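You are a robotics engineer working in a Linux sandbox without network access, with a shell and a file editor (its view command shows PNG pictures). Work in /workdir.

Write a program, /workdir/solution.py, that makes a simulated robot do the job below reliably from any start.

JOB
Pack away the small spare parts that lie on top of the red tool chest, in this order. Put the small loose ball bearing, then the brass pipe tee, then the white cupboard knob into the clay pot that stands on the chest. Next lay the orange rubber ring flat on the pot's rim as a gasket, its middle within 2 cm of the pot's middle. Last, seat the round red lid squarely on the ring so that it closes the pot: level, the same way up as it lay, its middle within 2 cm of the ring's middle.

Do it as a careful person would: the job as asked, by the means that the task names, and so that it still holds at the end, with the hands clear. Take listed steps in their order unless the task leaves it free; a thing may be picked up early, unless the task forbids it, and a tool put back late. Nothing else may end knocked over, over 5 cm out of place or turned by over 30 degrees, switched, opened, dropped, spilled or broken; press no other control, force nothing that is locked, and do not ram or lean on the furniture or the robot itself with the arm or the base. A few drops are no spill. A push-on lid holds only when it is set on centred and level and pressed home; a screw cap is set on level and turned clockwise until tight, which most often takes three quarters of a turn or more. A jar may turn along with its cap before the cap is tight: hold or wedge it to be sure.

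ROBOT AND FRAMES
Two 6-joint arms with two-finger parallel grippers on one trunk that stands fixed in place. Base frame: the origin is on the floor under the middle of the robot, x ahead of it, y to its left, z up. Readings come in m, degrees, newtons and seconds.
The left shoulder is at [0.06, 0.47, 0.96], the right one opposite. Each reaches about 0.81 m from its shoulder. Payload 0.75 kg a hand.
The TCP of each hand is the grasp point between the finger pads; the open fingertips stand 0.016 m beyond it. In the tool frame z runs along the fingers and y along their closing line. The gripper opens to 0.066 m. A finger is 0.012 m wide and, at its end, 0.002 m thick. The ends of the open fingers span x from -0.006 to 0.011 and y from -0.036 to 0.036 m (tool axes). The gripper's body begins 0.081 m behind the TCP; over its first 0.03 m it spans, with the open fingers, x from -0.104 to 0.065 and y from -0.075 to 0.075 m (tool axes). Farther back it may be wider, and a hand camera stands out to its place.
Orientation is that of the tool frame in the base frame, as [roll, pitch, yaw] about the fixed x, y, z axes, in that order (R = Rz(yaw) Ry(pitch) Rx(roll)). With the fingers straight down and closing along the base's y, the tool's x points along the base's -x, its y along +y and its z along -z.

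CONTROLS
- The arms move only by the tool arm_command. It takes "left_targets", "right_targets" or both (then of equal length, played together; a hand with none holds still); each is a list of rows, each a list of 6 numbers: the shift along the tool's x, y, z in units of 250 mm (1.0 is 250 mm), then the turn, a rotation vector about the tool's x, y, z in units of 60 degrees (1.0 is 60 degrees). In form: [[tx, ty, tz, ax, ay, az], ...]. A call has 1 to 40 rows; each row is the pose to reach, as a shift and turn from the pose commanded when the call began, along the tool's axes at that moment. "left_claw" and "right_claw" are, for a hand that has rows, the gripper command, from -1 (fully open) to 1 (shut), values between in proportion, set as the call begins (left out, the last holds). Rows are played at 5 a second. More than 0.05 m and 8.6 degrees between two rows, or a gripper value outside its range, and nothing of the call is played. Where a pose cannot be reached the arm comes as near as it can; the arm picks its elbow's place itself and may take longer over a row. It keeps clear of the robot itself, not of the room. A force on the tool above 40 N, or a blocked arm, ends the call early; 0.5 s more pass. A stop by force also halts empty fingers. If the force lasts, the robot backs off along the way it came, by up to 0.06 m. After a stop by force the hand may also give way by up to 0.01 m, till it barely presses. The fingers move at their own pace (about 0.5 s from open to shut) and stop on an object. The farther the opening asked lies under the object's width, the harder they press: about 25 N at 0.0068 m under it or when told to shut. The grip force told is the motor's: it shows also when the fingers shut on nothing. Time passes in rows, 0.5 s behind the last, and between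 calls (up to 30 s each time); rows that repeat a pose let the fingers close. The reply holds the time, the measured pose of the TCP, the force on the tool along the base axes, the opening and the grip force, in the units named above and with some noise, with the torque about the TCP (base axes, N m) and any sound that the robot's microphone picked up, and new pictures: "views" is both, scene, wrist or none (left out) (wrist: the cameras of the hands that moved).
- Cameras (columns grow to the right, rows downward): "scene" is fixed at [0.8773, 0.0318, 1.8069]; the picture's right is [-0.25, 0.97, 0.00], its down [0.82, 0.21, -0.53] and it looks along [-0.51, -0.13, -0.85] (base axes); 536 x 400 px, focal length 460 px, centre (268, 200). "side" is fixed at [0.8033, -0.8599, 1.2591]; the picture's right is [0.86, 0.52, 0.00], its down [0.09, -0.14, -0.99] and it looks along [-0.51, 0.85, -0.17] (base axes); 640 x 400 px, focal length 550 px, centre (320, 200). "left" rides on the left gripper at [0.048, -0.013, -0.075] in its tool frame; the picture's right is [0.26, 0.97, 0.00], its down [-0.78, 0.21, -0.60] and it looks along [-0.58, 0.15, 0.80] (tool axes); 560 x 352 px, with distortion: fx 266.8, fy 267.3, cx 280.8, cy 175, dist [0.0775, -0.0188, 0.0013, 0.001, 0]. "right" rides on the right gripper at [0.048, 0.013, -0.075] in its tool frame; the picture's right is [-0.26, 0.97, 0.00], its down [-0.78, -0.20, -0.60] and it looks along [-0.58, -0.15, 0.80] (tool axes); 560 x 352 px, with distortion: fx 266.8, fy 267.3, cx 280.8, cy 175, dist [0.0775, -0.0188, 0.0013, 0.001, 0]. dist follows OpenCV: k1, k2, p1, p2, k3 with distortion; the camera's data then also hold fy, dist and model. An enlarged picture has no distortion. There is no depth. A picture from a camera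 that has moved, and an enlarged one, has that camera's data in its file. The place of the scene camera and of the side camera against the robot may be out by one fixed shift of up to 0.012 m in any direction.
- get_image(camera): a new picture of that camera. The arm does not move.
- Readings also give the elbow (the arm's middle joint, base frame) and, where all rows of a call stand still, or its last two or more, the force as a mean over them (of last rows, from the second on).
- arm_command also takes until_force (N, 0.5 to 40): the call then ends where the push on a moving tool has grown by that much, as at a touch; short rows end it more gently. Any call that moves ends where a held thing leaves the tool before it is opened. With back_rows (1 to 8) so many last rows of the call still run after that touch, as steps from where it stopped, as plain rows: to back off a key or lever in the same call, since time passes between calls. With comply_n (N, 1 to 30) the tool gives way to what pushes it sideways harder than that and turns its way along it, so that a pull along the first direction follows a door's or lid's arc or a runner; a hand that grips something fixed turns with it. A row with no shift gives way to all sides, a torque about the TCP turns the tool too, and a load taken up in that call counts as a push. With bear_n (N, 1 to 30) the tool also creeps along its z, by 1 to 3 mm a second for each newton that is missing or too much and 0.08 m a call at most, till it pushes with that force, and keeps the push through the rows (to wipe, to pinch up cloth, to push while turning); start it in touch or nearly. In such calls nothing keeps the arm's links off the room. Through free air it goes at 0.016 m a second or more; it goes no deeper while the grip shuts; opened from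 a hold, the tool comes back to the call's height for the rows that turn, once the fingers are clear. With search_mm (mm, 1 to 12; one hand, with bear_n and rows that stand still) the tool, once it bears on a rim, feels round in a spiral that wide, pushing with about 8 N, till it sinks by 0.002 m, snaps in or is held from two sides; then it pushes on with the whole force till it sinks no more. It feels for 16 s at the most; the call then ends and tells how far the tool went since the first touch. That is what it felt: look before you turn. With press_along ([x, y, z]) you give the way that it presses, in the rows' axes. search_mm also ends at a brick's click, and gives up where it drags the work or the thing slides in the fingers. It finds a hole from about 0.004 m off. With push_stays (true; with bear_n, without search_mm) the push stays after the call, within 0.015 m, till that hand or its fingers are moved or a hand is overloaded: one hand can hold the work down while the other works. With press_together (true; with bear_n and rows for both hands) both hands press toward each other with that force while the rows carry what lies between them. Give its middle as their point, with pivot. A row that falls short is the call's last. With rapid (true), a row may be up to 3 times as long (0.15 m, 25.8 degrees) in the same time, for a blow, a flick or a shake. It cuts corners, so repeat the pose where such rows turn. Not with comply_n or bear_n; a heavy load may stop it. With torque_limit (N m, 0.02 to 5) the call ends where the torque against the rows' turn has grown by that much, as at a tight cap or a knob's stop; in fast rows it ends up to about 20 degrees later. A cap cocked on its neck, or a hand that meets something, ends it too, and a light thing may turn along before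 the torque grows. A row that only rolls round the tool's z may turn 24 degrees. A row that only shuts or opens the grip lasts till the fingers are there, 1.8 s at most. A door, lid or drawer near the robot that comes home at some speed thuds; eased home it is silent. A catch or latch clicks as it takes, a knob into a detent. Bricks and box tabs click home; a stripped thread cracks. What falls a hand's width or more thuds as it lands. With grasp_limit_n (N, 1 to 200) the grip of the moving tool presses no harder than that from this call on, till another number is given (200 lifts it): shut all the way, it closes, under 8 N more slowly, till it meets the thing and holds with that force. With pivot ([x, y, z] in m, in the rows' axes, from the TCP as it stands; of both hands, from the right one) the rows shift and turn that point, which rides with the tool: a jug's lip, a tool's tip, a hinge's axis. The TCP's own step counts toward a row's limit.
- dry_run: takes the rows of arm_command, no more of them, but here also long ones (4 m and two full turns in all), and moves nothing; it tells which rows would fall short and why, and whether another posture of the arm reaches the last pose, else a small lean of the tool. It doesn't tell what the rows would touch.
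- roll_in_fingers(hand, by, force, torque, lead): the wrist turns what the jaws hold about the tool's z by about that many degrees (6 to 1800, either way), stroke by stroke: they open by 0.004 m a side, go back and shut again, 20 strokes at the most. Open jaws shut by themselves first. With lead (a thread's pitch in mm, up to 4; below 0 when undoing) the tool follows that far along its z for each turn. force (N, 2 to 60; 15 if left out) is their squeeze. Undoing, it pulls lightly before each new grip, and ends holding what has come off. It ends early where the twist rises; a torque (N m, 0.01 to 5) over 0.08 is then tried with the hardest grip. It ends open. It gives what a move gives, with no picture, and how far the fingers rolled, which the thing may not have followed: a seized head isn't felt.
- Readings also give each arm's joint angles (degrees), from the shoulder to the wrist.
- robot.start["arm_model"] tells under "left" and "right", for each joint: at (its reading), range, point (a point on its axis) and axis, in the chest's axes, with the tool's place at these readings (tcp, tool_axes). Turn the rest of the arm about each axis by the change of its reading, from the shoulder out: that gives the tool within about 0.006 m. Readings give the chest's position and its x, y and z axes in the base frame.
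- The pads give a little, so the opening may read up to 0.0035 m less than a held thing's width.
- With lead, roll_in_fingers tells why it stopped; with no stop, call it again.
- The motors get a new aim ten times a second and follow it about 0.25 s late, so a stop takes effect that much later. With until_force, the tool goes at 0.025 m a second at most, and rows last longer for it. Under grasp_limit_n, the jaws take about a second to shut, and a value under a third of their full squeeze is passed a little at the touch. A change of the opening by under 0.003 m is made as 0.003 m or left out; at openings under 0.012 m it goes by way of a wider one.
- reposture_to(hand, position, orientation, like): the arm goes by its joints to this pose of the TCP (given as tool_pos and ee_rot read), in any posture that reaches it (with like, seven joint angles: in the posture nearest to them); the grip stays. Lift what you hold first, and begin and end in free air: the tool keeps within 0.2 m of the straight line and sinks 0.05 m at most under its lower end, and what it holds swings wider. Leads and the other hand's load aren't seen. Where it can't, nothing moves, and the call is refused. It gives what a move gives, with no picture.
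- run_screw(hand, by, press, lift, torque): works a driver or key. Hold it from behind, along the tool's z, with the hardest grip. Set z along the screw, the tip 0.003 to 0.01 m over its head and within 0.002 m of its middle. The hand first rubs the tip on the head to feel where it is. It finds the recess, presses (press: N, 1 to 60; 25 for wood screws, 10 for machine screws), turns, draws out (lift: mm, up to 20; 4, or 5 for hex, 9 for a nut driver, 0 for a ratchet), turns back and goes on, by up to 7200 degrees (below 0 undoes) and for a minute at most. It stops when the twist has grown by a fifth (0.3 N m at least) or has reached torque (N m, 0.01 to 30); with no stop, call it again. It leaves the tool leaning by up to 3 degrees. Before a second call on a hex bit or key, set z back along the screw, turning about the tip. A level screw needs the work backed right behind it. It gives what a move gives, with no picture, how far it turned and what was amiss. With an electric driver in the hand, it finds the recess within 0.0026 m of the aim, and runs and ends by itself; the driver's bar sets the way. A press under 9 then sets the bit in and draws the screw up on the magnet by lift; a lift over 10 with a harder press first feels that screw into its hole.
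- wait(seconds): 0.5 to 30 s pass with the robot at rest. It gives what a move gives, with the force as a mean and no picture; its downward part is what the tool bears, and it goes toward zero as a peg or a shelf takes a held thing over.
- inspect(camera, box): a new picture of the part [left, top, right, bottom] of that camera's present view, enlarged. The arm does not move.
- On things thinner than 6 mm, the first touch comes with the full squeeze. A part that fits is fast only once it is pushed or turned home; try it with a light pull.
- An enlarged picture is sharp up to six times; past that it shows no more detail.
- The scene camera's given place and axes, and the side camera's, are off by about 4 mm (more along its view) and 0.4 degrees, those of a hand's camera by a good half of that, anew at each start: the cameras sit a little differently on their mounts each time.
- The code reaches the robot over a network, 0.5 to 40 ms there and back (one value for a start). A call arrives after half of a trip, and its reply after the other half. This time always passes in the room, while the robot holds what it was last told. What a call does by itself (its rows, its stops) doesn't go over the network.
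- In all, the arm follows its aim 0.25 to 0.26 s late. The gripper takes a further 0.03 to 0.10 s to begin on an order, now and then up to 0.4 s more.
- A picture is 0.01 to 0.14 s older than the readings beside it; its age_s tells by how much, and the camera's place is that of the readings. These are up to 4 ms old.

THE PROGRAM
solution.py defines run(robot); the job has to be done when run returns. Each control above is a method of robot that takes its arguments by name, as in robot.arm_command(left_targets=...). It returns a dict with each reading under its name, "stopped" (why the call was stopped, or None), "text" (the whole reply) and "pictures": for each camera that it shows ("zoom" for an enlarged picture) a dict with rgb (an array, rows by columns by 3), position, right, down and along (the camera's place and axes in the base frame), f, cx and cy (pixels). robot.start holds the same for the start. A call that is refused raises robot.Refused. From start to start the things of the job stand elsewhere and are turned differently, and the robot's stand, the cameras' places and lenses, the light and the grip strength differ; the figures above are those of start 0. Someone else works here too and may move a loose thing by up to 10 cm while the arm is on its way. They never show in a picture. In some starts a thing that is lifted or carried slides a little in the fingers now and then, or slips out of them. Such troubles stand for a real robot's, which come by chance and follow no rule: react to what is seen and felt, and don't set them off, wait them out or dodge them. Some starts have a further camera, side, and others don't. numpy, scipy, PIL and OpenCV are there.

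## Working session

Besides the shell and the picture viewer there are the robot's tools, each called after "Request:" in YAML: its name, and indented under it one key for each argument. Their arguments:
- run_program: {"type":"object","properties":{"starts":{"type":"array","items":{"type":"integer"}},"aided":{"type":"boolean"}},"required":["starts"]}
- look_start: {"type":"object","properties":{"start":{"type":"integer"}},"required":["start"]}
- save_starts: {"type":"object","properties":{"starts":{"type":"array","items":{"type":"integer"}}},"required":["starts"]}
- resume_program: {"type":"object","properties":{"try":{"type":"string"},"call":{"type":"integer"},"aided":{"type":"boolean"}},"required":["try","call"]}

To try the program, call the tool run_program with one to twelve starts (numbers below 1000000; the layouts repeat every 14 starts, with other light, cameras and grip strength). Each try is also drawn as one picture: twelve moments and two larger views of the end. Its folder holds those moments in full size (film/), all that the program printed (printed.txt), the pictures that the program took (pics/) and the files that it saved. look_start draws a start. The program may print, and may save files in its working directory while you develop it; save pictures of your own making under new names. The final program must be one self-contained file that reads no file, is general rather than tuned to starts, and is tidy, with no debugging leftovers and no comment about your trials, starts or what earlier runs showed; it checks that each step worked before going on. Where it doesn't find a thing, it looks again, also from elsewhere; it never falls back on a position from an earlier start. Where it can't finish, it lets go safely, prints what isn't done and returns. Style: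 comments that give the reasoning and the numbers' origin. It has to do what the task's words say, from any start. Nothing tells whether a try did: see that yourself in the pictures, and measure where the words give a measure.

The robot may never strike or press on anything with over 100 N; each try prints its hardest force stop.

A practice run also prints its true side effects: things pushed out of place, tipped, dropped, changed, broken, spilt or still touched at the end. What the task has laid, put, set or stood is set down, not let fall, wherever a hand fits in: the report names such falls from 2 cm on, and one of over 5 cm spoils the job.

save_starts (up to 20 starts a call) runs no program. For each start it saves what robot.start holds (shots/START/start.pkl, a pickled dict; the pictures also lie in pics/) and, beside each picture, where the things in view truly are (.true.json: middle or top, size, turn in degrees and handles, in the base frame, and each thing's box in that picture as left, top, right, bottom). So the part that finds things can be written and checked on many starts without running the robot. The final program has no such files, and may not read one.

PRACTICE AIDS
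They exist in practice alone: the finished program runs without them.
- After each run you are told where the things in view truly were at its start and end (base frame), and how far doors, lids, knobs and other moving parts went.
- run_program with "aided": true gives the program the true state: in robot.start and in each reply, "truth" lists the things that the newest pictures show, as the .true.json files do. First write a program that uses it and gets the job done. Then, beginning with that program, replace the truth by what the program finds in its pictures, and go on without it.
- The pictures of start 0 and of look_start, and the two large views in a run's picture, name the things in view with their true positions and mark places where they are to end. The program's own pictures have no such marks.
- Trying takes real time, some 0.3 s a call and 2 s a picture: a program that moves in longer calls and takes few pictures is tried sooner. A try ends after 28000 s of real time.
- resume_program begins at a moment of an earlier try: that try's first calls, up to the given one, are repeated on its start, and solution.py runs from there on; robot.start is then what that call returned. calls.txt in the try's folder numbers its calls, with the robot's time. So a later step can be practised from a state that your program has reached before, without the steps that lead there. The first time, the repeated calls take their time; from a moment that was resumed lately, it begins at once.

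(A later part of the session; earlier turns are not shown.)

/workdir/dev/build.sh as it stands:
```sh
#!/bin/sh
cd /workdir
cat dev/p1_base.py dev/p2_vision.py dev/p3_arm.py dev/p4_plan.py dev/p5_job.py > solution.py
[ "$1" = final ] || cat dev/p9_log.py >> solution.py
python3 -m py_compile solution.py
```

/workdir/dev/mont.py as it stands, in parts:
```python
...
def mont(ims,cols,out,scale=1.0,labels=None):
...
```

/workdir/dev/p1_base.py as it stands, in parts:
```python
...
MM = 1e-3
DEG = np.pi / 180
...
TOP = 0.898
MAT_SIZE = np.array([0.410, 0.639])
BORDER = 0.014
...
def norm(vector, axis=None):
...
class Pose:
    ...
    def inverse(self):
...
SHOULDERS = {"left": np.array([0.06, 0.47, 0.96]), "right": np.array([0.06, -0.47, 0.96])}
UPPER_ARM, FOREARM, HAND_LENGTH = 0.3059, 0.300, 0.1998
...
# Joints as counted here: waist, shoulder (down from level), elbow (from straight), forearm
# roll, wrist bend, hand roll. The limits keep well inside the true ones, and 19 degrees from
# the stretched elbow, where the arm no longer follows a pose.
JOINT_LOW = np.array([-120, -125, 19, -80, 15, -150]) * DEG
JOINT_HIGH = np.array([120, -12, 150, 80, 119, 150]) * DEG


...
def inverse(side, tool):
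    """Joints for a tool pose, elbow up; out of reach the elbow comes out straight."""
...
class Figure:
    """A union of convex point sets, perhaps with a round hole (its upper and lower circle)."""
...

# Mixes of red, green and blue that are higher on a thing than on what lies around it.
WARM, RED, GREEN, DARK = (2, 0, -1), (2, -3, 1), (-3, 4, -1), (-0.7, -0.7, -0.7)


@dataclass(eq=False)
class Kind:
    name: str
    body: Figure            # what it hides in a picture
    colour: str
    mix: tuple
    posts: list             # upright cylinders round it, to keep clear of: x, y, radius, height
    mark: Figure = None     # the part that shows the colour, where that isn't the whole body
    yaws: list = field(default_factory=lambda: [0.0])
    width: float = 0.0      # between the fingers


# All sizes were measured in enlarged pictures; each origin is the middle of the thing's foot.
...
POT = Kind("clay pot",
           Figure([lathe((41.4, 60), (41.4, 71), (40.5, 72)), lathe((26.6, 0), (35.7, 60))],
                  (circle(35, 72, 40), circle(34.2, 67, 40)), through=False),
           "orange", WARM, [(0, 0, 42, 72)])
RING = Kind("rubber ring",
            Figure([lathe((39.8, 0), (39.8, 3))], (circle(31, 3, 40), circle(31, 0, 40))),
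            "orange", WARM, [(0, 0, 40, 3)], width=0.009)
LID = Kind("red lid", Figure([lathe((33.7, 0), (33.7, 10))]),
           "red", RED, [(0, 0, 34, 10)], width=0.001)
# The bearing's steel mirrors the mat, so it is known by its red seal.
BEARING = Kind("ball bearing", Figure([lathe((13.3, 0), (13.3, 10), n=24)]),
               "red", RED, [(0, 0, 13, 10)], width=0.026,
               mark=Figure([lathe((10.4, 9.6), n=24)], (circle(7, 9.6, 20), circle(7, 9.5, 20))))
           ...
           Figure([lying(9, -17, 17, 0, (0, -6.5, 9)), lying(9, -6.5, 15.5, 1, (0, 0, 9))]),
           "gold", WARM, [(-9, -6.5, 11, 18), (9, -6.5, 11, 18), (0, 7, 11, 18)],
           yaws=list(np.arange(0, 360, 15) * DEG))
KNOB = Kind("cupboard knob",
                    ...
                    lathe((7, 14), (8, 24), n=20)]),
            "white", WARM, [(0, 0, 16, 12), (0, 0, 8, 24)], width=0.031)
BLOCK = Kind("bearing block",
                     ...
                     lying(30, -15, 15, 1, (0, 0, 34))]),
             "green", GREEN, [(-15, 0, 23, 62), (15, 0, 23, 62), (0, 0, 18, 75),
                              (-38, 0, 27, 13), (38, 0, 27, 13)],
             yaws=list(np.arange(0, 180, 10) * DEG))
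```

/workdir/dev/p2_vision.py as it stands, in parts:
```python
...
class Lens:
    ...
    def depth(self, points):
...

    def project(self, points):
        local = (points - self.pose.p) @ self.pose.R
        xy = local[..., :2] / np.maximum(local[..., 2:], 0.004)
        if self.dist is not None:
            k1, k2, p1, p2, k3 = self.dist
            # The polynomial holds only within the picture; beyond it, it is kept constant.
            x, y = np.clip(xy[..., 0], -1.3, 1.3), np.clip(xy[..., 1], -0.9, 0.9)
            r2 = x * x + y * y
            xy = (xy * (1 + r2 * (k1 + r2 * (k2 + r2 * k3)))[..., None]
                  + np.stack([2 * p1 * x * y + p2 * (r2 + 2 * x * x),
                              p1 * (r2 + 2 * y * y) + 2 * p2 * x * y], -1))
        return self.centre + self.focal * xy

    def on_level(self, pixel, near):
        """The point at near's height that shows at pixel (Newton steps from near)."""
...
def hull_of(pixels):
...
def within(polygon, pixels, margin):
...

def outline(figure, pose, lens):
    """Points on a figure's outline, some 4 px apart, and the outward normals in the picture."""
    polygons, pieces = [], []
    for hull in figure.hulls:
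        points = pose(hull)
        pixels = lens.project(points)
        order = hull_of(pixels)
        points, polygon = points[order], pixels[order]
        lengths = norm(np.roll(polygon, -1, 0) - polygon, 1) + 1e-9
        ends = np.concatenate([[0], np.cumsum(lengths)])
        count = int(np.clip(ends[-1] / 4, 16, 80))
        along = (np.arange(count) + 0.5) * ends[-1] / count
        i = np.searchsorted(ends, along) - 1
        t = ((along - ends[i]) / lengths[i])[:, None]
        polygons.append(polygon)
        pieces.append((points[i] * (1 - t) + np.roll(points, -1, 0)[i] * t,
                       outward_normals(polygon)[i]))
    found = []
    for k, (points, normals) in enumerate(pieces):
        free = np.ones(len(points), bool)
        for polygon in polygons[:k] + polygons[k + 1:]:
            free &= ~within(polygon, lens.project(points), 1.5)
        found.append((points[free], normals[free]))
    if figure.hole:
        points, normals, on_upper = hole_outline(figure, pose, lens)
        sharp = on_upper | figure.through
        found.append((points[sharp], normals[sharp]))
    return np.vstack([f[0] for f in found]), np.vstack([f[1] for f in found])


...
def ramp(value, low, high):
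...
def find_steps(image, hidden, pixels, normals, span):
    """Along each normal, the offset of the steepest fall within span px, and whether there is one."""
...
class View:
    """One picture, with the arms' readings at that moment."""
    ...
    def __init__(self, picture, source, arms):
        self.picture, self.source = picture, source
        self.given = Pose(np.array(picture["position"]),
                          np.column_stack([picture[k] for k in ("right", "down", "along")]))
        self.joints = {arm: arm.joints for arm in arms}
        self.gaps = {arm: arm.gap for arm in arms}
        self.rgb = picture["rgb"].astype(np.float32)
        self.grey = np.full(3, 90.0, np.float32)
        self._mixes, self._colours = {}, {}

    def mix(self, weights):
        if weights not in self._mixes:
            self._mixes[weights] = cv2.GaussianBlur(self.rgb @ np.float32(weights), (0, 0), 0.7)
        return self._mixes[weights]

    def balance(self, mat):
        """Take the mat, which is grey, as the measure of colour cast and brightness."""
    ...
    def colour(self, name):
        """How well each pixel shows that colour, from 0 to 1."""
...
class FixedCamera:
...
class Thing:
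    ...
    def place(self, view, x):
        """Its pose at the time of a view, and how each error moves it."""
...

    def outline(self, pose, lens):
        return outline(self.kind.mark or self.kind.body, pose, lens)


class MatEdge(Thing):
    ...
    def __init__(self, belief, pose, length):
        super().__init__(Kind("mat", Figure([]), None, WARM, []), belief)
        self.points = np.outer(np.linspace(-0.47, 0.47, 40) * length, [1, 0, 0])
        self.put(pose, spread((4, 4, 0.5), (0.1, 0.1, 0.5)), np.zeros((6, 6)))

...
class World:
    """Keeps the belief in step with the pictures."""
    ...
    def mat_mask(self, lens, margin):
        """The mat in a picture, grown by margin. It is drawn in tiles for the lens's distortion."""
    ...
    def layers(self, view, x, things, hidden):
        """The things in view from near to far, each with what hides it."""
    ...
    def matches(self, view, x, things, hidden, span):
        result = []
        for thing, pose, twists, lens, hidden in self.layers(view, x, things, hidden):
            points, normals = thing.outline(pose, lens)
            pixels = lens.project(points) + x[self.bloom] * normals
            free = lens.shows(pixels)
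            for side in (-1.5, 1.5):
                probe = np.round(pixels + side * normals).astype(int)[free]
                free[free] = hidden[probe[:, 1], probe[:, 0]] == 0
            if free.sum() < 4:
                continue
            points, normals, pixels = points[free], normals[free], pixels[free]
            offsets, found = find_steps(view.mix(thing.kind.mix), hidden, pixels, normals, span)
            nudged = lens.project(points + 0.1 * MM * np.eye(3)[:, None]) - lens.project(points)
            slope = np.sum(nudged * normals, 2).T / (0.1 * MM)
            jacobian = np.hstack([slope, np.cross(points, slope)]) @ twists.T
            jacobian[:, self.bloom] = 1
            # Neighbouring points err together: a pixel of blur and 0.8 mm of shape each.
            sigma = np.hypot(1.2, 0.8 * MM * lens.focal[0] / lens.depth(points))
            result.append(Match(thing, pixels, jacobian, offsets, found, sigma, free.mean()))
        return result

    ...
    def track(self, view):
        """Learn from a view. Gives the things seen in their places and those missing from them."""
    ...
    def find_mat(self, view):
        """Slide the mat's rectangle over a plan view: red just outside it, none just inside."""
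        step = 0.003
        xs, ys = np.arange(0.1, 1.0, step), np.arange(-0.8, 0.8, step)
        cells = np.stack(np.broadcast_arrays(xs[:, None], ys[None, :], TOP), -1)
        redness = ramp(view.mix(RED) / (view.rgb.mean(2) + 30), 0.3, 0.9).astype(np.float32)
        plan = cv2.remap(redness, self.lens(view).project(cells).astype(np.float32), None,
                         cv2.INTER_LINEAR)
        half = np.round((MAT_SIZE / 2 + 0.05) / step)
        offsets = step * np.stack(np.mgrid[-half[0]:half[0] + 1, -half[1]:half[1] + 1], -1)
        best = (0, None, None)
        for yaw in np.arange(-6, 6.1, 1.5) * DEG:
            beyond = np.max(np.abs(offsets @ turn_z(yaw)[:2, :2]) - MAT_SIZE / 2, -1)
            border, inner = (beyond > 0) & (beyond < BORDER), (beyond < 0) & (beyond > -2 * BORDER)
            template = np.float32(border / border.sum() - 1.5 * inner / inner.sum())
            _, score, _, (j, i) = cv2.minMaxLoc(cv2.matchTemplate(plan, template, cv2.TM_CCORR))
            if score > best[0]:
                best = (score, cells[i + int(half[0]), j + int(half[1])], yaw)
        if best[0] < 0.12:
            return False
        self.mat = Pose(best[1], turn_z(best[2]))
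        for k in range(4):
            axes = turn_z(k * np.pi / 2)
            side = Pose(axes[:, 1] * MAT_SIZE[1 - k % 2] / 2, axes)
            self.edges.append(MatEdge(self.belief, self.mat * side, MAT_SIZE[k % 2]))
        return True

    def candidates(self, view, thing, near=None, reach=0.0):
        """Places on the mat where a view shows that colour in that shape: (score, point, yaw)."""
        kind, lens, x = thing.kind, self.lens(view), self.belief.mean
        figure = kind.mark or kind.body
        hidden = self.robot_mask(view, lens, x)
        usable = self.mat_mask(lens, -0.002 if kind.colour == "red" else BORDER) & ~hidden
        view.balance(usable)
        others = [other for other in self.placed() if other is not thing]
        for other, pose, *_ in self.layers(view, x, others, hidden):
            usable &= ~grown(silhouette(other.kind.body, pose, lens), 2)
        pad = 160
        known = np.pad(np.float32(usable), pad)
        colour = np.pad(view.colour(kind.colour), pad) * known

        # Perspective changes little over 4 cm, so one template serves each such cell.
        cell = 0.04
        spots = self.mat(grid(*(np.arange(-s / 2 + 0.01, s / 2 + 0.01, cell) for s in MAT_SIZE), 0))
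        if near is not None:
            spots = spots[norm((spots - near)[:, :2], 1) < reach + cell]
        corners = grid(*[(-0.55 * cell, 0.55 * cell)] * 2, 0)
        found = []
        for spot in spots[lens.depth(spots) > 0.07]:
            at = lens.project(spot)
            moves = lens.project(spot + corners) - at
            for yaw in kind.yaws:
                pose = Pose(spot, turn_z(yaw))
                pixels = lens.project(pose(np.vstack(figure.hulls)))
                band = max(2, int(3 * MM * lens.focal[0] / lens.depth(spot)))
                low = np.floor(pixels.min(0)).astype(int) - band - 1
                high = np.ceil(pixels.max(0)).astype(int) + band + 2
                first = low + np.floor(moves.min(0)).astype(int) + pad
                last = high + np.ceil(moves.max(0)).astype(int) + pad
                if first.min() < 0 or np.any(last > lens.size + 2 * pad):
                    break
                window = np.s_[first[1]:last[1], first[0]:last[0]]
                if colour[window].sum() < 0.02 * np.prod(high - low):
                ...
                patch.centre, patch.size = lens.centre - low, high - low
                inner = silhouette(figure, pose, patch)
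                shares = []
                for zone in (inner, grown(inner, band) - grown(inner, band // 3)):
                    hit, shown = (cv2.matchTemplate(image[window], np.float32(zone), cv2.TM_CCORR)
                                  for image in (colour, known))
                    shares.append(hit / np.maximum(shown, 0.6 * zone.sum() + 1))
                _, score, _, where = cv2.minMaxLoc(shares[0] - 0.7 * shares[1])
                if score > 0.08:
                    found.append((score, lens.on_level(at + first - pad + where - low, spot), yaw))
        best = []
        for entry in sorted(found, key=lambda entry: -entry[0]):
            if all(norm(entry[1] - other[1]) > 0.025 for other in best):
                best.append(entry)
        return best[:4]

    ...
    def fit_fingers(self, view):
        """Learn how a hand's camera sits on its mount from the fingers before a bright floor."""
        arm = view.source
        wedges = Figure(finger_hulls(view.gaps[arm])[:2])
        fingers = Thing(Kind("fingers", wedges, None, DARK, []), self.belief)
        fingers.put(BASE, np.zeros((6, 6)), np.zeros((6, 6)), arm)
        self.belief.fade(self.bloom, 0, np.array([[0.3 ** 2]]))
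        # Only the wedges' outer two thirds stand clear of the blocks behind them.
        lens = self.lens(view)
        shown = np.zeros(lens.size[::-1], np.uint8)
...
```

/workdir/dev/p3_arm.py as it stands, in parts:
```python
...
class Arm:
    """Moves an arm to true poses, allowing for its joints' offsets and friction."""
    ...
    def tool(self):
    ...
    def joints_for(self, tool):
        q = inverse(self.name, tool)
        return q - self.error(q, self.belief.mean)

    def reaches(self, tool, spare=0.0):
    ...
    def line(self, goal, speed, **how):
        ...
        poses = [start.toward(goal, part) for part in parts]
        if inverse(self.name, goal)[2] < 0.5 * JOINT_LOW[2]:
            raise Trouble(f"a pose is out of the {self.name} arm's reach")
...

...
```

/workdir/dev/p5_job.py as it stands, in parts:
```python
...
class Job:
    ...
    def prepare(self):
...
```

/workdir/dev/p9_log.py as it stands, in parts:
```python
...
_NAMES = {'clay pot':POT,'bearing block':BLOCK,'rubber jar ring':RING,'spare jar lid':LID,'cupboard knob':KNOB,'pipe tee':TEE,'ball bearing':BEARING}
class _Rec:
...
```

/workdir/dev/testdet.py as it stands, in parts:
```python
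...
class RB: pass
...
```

View /tmp/a.png

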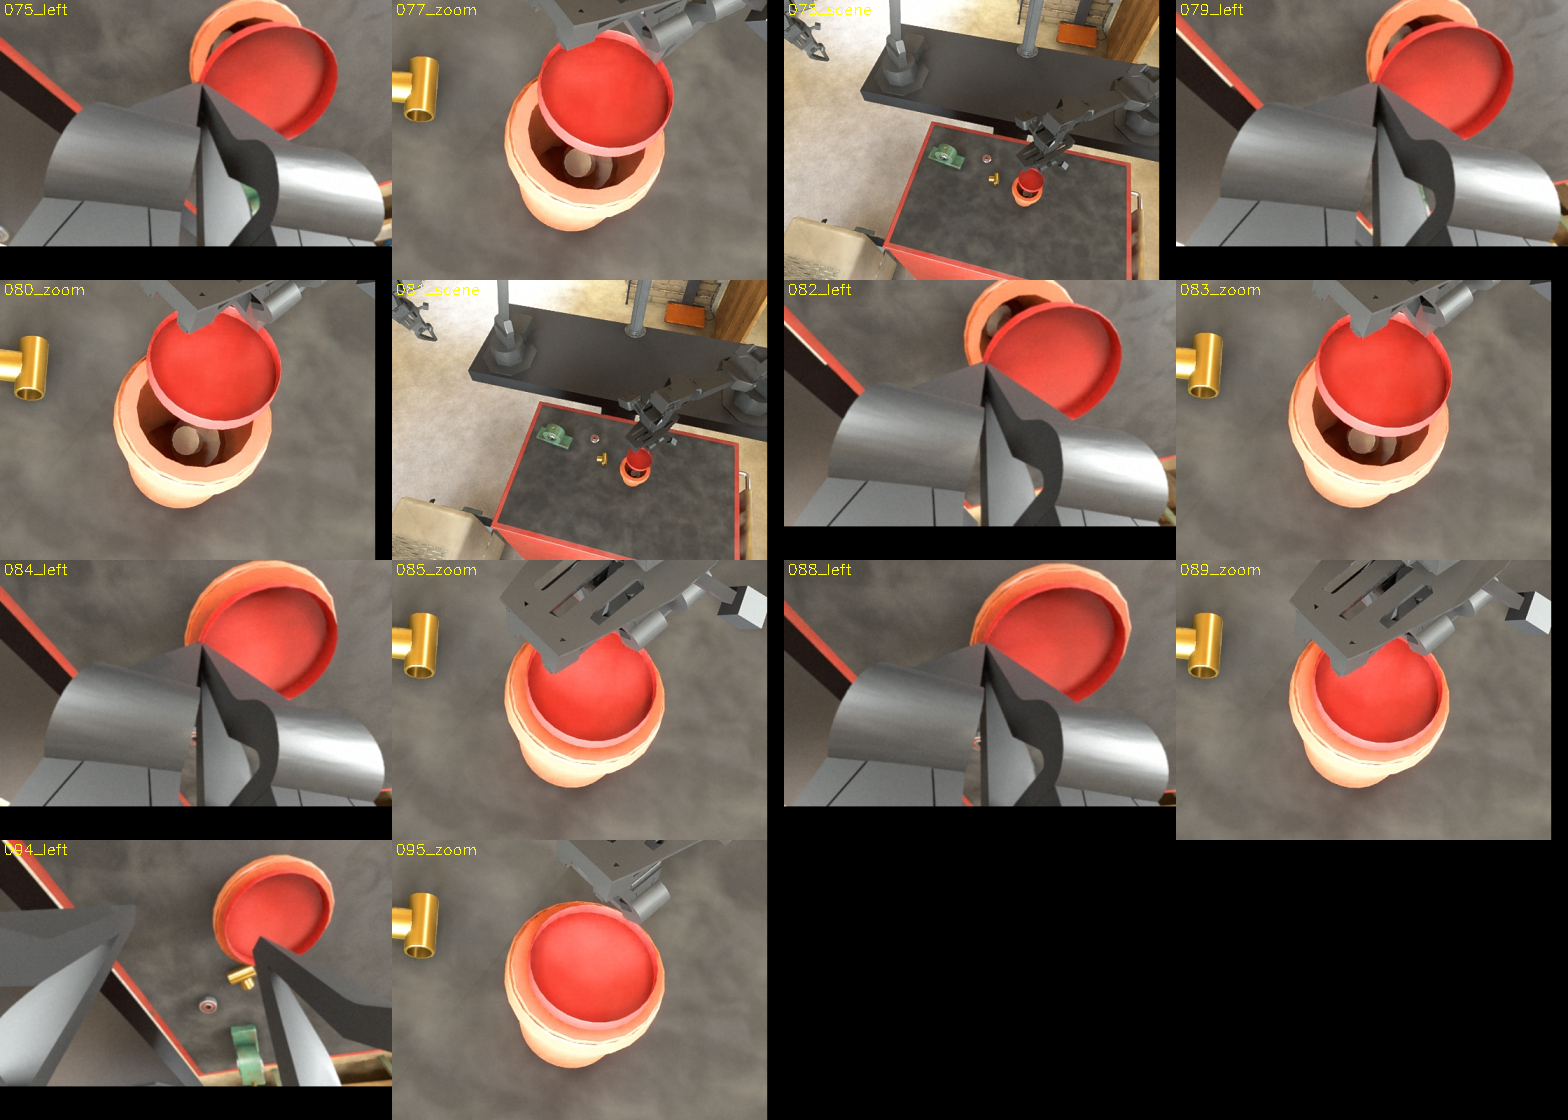

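View /tmp/b.png

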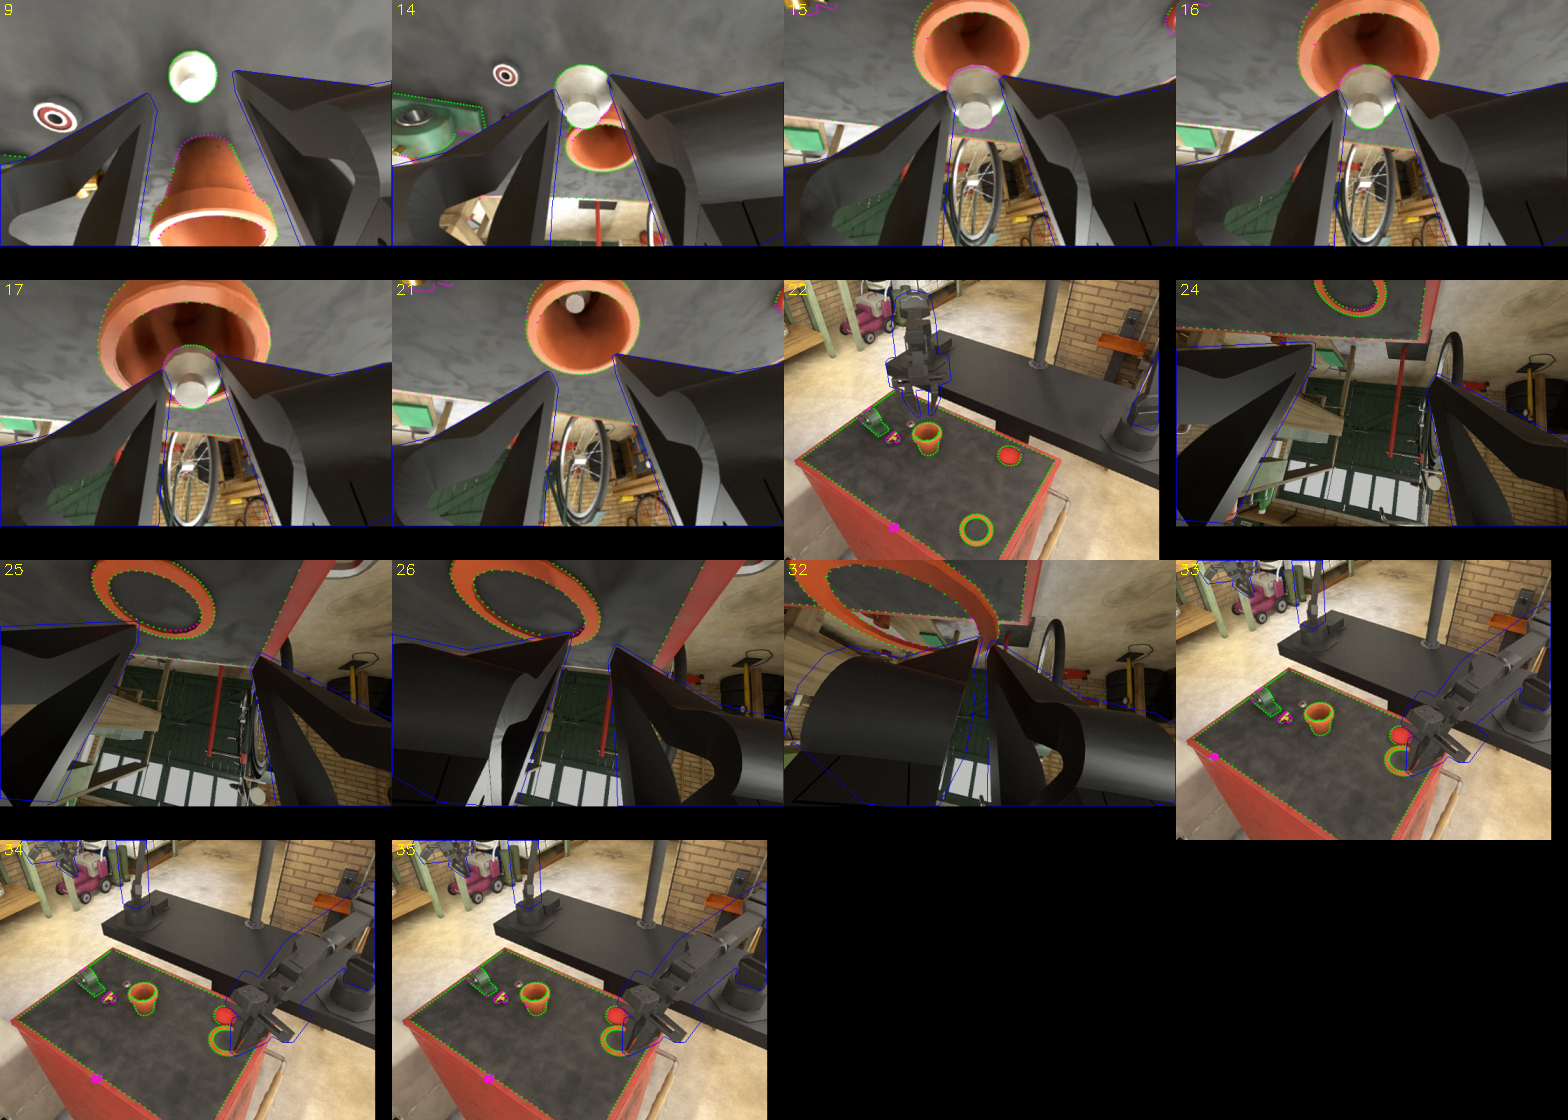

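```bash
cd /workdir; python3 - <<'E'
import sys; sys.path.insert(0,'dev'); from sub import sub
sub('p1_base.py',
'''# Mixes of red, green and blue that are higher on a thing than on what lies around it.
WARM, RED, GREEN, DARK = (2, 0, -1), (2, -3, 1), (-3, 4, -1), (-0.7, -0.7, -0.7)


''','',
'''    colour: str
    mix: tuple
''','''    colour: str
''',
'''    width: float = 0.0      # between the fingers
''','''    width: float = 0.0      # between the fingers
    detail: float = 0.0     # px per mm that a picture needs to show it
''',
'"orange", WARM, [(0, 0, 42, 72)])','"orange", [(0, 0, 42, 72)])',
'"orange", WARM, [(0, 0, 40, 3)]','"orange", [(0, 0, 40, 3)]',
'"red", RED, [(0, 0, 34, 10)]','"red", [(0, 0, 34, 10)]',
'"red", RED, [(0, 0, 13, 10)], width=0.026,','"red", [(0, 0, 13, 10)], width=0.026, detail=0.9,',
'"gold", WARM, [','"gold", [',
'yaws=list(np.arange(0, 360, 15) * DEG))','yaws=list(np.arange(0, 360, 15) * DEG), detail=0.8)',
'"white", WARM, [','"white", [',
'''"green", GREEN, [(-15, 0, 23, 62), (15, 0, 23, 62), (0, 0, 18, 75),
                              (-38''','''"green", [(-15, 0, 23, 62), (15, 0, 23, 62), (0, 0, 18, 75),
                       (-38''',
'''# roll, wrist bend, hand roll. The limits keep well inside the true ones, and 19 degrees from
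# the stretched elbow, where the arm no longer follows a pose.
JOINT_LOW = np.array([-120, -125, 19, -80, 15, -150]) * DEG
JOINT_HIGH = np.array([120, -12, 150, 80, 119, 150]) * DEG
''','''# roll, wrist bend, hand roll. The limits keep well inside the true ones, and the wrist stays
# 8 mm short of the stretched arm's length, near which the arm no longer follows a pose.
JOINT_LOW = np.array([-120, -125, 0, -80, 15, -150]) * DEG
JOINT_HIGH = np.array([120, -12, 150, 80, 119, 150]) * DEG
REACH = UPPER_ARM + FOREARM - 0.008
''')
sub('p2_vision.py',
'''    def project(self, points):''','''    def detail(self, points):
        """Pixels per millimetre."""
        return MM * self.focal[0] / np.maximum(self.depth(points), 0.004)

    def project(self, points):''',
'''def outline(figure, pose, lens):
    """Points on a figure's outline, some 4 px apart, and the outward normals in the picture."""
''','''def outline(figure, pose, lens, backdrop=()):
    """Points on a figure's outline, some 4 px apart, and the outward normals in the picture.
    Before the backdrop (hulls of its own colour) the outer edge is left out."""
''',
'''        found.append((points[free], normals[free]))
''','''        for pixels in map(lens.project, backdrop):
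            free &= ~within(pixels[hull_of(pixels)], lens.project(points), -2.0)
        found.append((points[free], normals[free]))
''',
'''        self._mixes, self._colours = {}, {}

    def mix(self, weights):
        if weights not in self._mixes:
            self._mixes[weights] = cv2.GaussianBlur(self.rgb @ np.float32(weights), (0, 0), 0.7)
        return self._mixes[weights]
''','''        self._reliefs, self._colours = {}, {}

    def relief(self, colour):
        """An image that is higher on things of that colour than on what lies around them."""
        if colour not in self._reliefs:
            r, g, b = cv2.split(self.rgb)
            if colour == "red":
                # Capped, so that a gleam on the lid's wall is no edge; orange counts against it.
                image = 2 * np.minimum(r - g, 110) - 4 * np.maximum(g - b - 0.1 * (r - g) - 8, 0)
            elif colour == "green":
                image = 4 * g - 3 * r - b
            elif colour == "dark":
                image = -0.7 * (r + g + b)
            else:
                image = 2 * r - b
            self._reliefs[colour] = cv2.GaussianBlur(image, (0, 0), 0.7)
        return self._reliefs[colour]
''',
'''    def outline(self, pose, lens):
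        return outline(self.kind.mark or self.kind.body, pose, lens)
''','''    def outline(self, pose, lens, backdrop):
        return outline(self.kind.mark or self.kind.body, pose, lens, backdrop)
''',
'Kind("mat", Figure([]), None, WARM, [])','Kind("mat", Figure([]), "border", [])',
'''    def outline(self, pose, lens):
        points = pose(self.points)''','''    def outline(self, pose, lens, backdrop):
        points = pose(self.points)''',
'''        result = []
        for thing, pose, twists, lens, hidden in self.layers(view, x, things, hidden):
            points, normals = thing.outline(pose, lens)
''','''        result, pot = [], self.things[POT]
        for thing, pose, twists, lens, hidden in self.layers(view, x, things, hidden):
            if lens.detail(pose.p) < thing.kind.detail:
                continue
            backdrop = []
            if thing.kind is RING and pot in things and pose.p[2] > TOP + 0.05:
                backdrop = [pot.place(view, x)[0](hull) for hull in POT.body.hulls]
            points, normals = thing.outline(pose, lens, backdrop)
''',
'''            offsets, found = find_steps(view.mix(thing.kind.mix), hidden, pixels, normals, span)
''','''            relief = view.relief(thing.kind.colour)
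            offsets, found = find_steps(relief, hidden, pixels, normals, span)
''',
'sigma = np.hypot(1.2, 0.8 * MM * lens.focal[0] / lens.depth(points))','sigma = np.hypot(1.2, 0.8 * lens.detail(points))',
'''        redness = ramp(view.mix(RED) / (view.rgb.mean(2) + 30), 0.3, 0.9).astype(np.float32)
''','''        redness = np.float32(ramp(view.relief("red") / (view.rgb.mean(2) + 30), 0.3, 0.9))
''',
'''        usable = self.mat_mask(lens, -0.002 if kind.colour == "red" else BORDER) & ~hidden
        view.balance(usable)
''','''        usable = 1 - hidden
        view.balance(self.mat_mask(lens, -0.02) & usable)
''',
'for spot in spots[lens.depth(spots) > 0.07]:','for spot in spots[(lens.depth(spots) > 0.07) & (lens.detail(spots) > 1.05 * kind.detail)]:',
'band = max(2, int(3 * MM * lens.focal[0] / lens.depth(spot)))','band = max(2, int(3 * lens.detail(spot)))',
'''                if score > 0.08:
                    found.append((score, lens.on_level(at + first - pad + where - low, spot), yaw))
''','''                if score > 0.08:
                    point = lens.on_level(at + first - pad + where - low, spot)
                    if np.all(np.abs(self.mat.inverse()(point)[:2]) < MAT_SIZE / 2 + 0.005):
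                        found.append((score, point, yaw))
''',
'Kind("fingers", wedges, None, DARK, [])','Kind("fingers", wedges, "dark", [])')
sub('p3_arm.py',
'''        q = inverse(self.name, tool)
        return bool(np.all(q > JOINT_LOW + spare) and np.all(q < JOINT_HIGH - spare))
''','''        if norm(tool.p - HAND_LENGTH * tool.R[:, 2] - SHOULDERS[self.name]) > REACH - spare:
            return False
        q = inverse(self.name, tool)
        return bool(np.all(q > JOINT_LOW) and np.all(q < JOINT_HIGH))
''',
'if inverse(self.name, goal)[2] < 0.5 * JOINT_LOW[2]:','if inverse(self.name, goal)[2] < 8 * DEG:')
E
cat > dev/zoomlog.py <<'E'
def run(robot):
    rb=_Rec(robot); job=Job(rb)
    try:
        job.prepare()
    except (GiveUp,Trouble) as e: print(e)
    T={_NAMES[t['name']]:t for t in robot.start.get('truth',[]) if t['name'] in _NAMES}
    for _,_,r in _LOG: T.update({_NAMES[t['name']]:t for t in r.get('truth',[]) if t['name'] in _NAMES})
    print(len(_LOG),*[f"{k.name[-4:]}:"+('-' if t.rest is None else '?' if k not in T else f"{1000*norm(t.pose.p[:2]-T[k]['centre'][:2]):.0f}") for k,t in job.things.items()])
    _pk.dump(_LOG,open('log.pkl','wb'))
E
dev/build.sh; python3 dev/testdet.py $(seq 0 19) 2>&1 | tail -22
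```

```text
0 True  pot:0.64/0.58 e4  lock:0.76/0.46 e0 y179 ring:0.52/0.20 e5   lid:0.70/0.39 e2  knob:0.92/0.26 e2   tee:-! ring:-! 4.0
1 True  pot:0.64/0.53 e15  lock:0.85/0.60 e14 y179 ring:0.56/0.21 e14   lid:0.65/0.42 e11  knob:0.91/0.19 e12   tee:-! ring:-! 4.2
2 True  pot:0.65/0.45 e21  lock:0.78/0.48 e24 y179 ring:0.58/0.14 e21   lid:0.71/0.27 e21  knob:0.96/0.26 e21   tee:-! ring:-! 4.7
3 True  pot:0.62/0.52 e11  lock:0.79/0.45 e8 y179 ring:0.55/0.19 e9   lid:0.74/0.35 e12  knob:0.92/0.46 e9   tee:-! ring:-! 4.2
4 True  pot:0.71/0.49 e6  lock:0.78/0.51 e7 y179 ring:0.61/0.19 e4   lid:0.83/0.40 e6  knob:0.90/0.57 e5   tee:-! ring:-! 4.3
5 True  pot:0.84/0.54 e17  lock:0.74/0.46 e18 y180 ring:0.69/0.17 e19   lid:0.86/0.44 e19  knob:0.90/0.42 e19   tee:-! ring:-! 4.2
6 True  pot:0.67/0.48 e21  lock:0.80/0.39 e17 y178 ring:0.57/0.21 e16   lid:0.82/0.39 e19  knob:0.85/0.41 e18   tee:-! ring:-! 4.4
7 True  pot:0.71/0.49 e12  lock:0.78/0.51 e14 y179 ring:0.55/0.19 e10   lid:0.82/0.36 e12  knob:0.73/0.36 e12   tee:-! ring:-! 4.2
8 True  pot:0.63/0.50 e15  lock:0.79/0.41 e12 y179 ring:0.55/0.20 e14   lid:0.72/0.37 e12  knob:0.92/0.24 e13   tee:-! ring:-! 3.4
9 True  pot:0.63/0.38 e9  lock:0.76/0.38 e5 y179 ring:0.54/0.21 e6   lid:0.65/0.37 e9  knob:0.94/0.41 e6   tee:-! ring:-! 4.7
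10 True  pot:0.66/0.43 e10  lock:0.78/0.43 e12 y179 ring:0.60/0.15 e12   lid:0.89/0.31 e10  knob:0.92/0.25 e12   tee:-! ring:-! 4.4
11 True  pot:0.68/0.45 e20  lock:0.76/0.58 e15 y179 ring:0.57/0.20 e18   lid:0.73/0.33 e14  knob:0.57/0.22 e19   tee:-! ring:-! 5.0
12 True  pot:0.70/0.56 e18  lock:0.76/0.47 e-1  ring:0.62/0.38 e15   lid:0.80/0.33 e14  knob:0.91/0.37 e13   tee:-! ring:-! 4.8
13 True  pot:0.76/0.53 e13  lock:0.75/0.49 e15 y179 ring:0.64/0.26 e14   lid:0.72/0.37 e12  knob:0.81/0.46 e14   tee:-! ring:-! 4.7
14 True  pot:0.69/0.48 e23  lock:0.77/0.50 e26 y179 ring:0.55/0.19 e26   lid:0.59/0.42 e32  knob:0.91/0.29 e25   tee:-! ring:-! 4.3
15 True  pot:0.57/0.53 e205  lock:0.62/0.48 e7 y180 ring:0.54/0.20 e3   lid:0.59/0.34 e1  knob:0.91/0.20 e6   tee:-! ring:-! 4.5
16 True  pot:0.64/0.63 e165  lock:0.79/0.53 e25 y-173 ring:0.52/0.17 e24   lid:0.64/0.37 e17  knob:0.92/0.77 e21   tee:-! ring:-! 3.5
17 True  pot:0.63/0.50 e6  lock:0.78/0.44 e7 y177 ring:0.56/0.16 e8   lid:0.78/0.36 e8  knob:0.92/0.52 e8   tee:-! ring:-! 4.4
18 True  pot:0.71/0.46 e11  lock:-! ring:0.55/0.22 e7   lid:0.79/0.32 e10  knob:0.36/0.36 e69   tee:-! ring:-! 2.4
19 True  pot:0.82/0.46 e17  lock:0.79/0.46 e16 y180 ring:0.65/0.17 e18   lid:0.80/0.35 e18  knob:0.93/0.52 e17   tee:-! ring:-! 4.8
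```

```bash
cd /workdir; cat > /tmp/c.py <<'E'
import sys; sys.path.insert(0,'dev')
from testdet import *
ims=[]
for st in map(int,sys.argv[1:]):
    rb=RB(); rb.start=pickle.load(open(f'shots/{st}/start.pkl','rb'))
    w=World(); w.arms=[Arm(n,rb,w) for n in SHOULDERS]; cam=FixedCamera('scene',w.belief)
    v=View(rb.start['pictures']['scene'],cam,w.arms); ok=w.find_mat(v); w.track(v)
    m=w.mat_mask(w.lens(v),0.02); x,y,W,H=cv2.boundingRect(m)
    c=lambda a:cv2.resize(a[y:y+H,x:x+W],None,fx=1.6,fy=1.6,interpolation=0)
    ims.append(c(v.picture['rgb'][...,::-1]))
    ims.append(c(np.uint8(255*np.dstack([v.colour('white'),v.colour('orange'),v.colour('red')]))))
    print(v.grey)
mont(ims,2,'/tmp/a.png')
E
python3 /tmp/c.py 15 16 18
```

```text
[114. 107.  95.]
[77. 70. 63.]
[129. 112.  98.]
```

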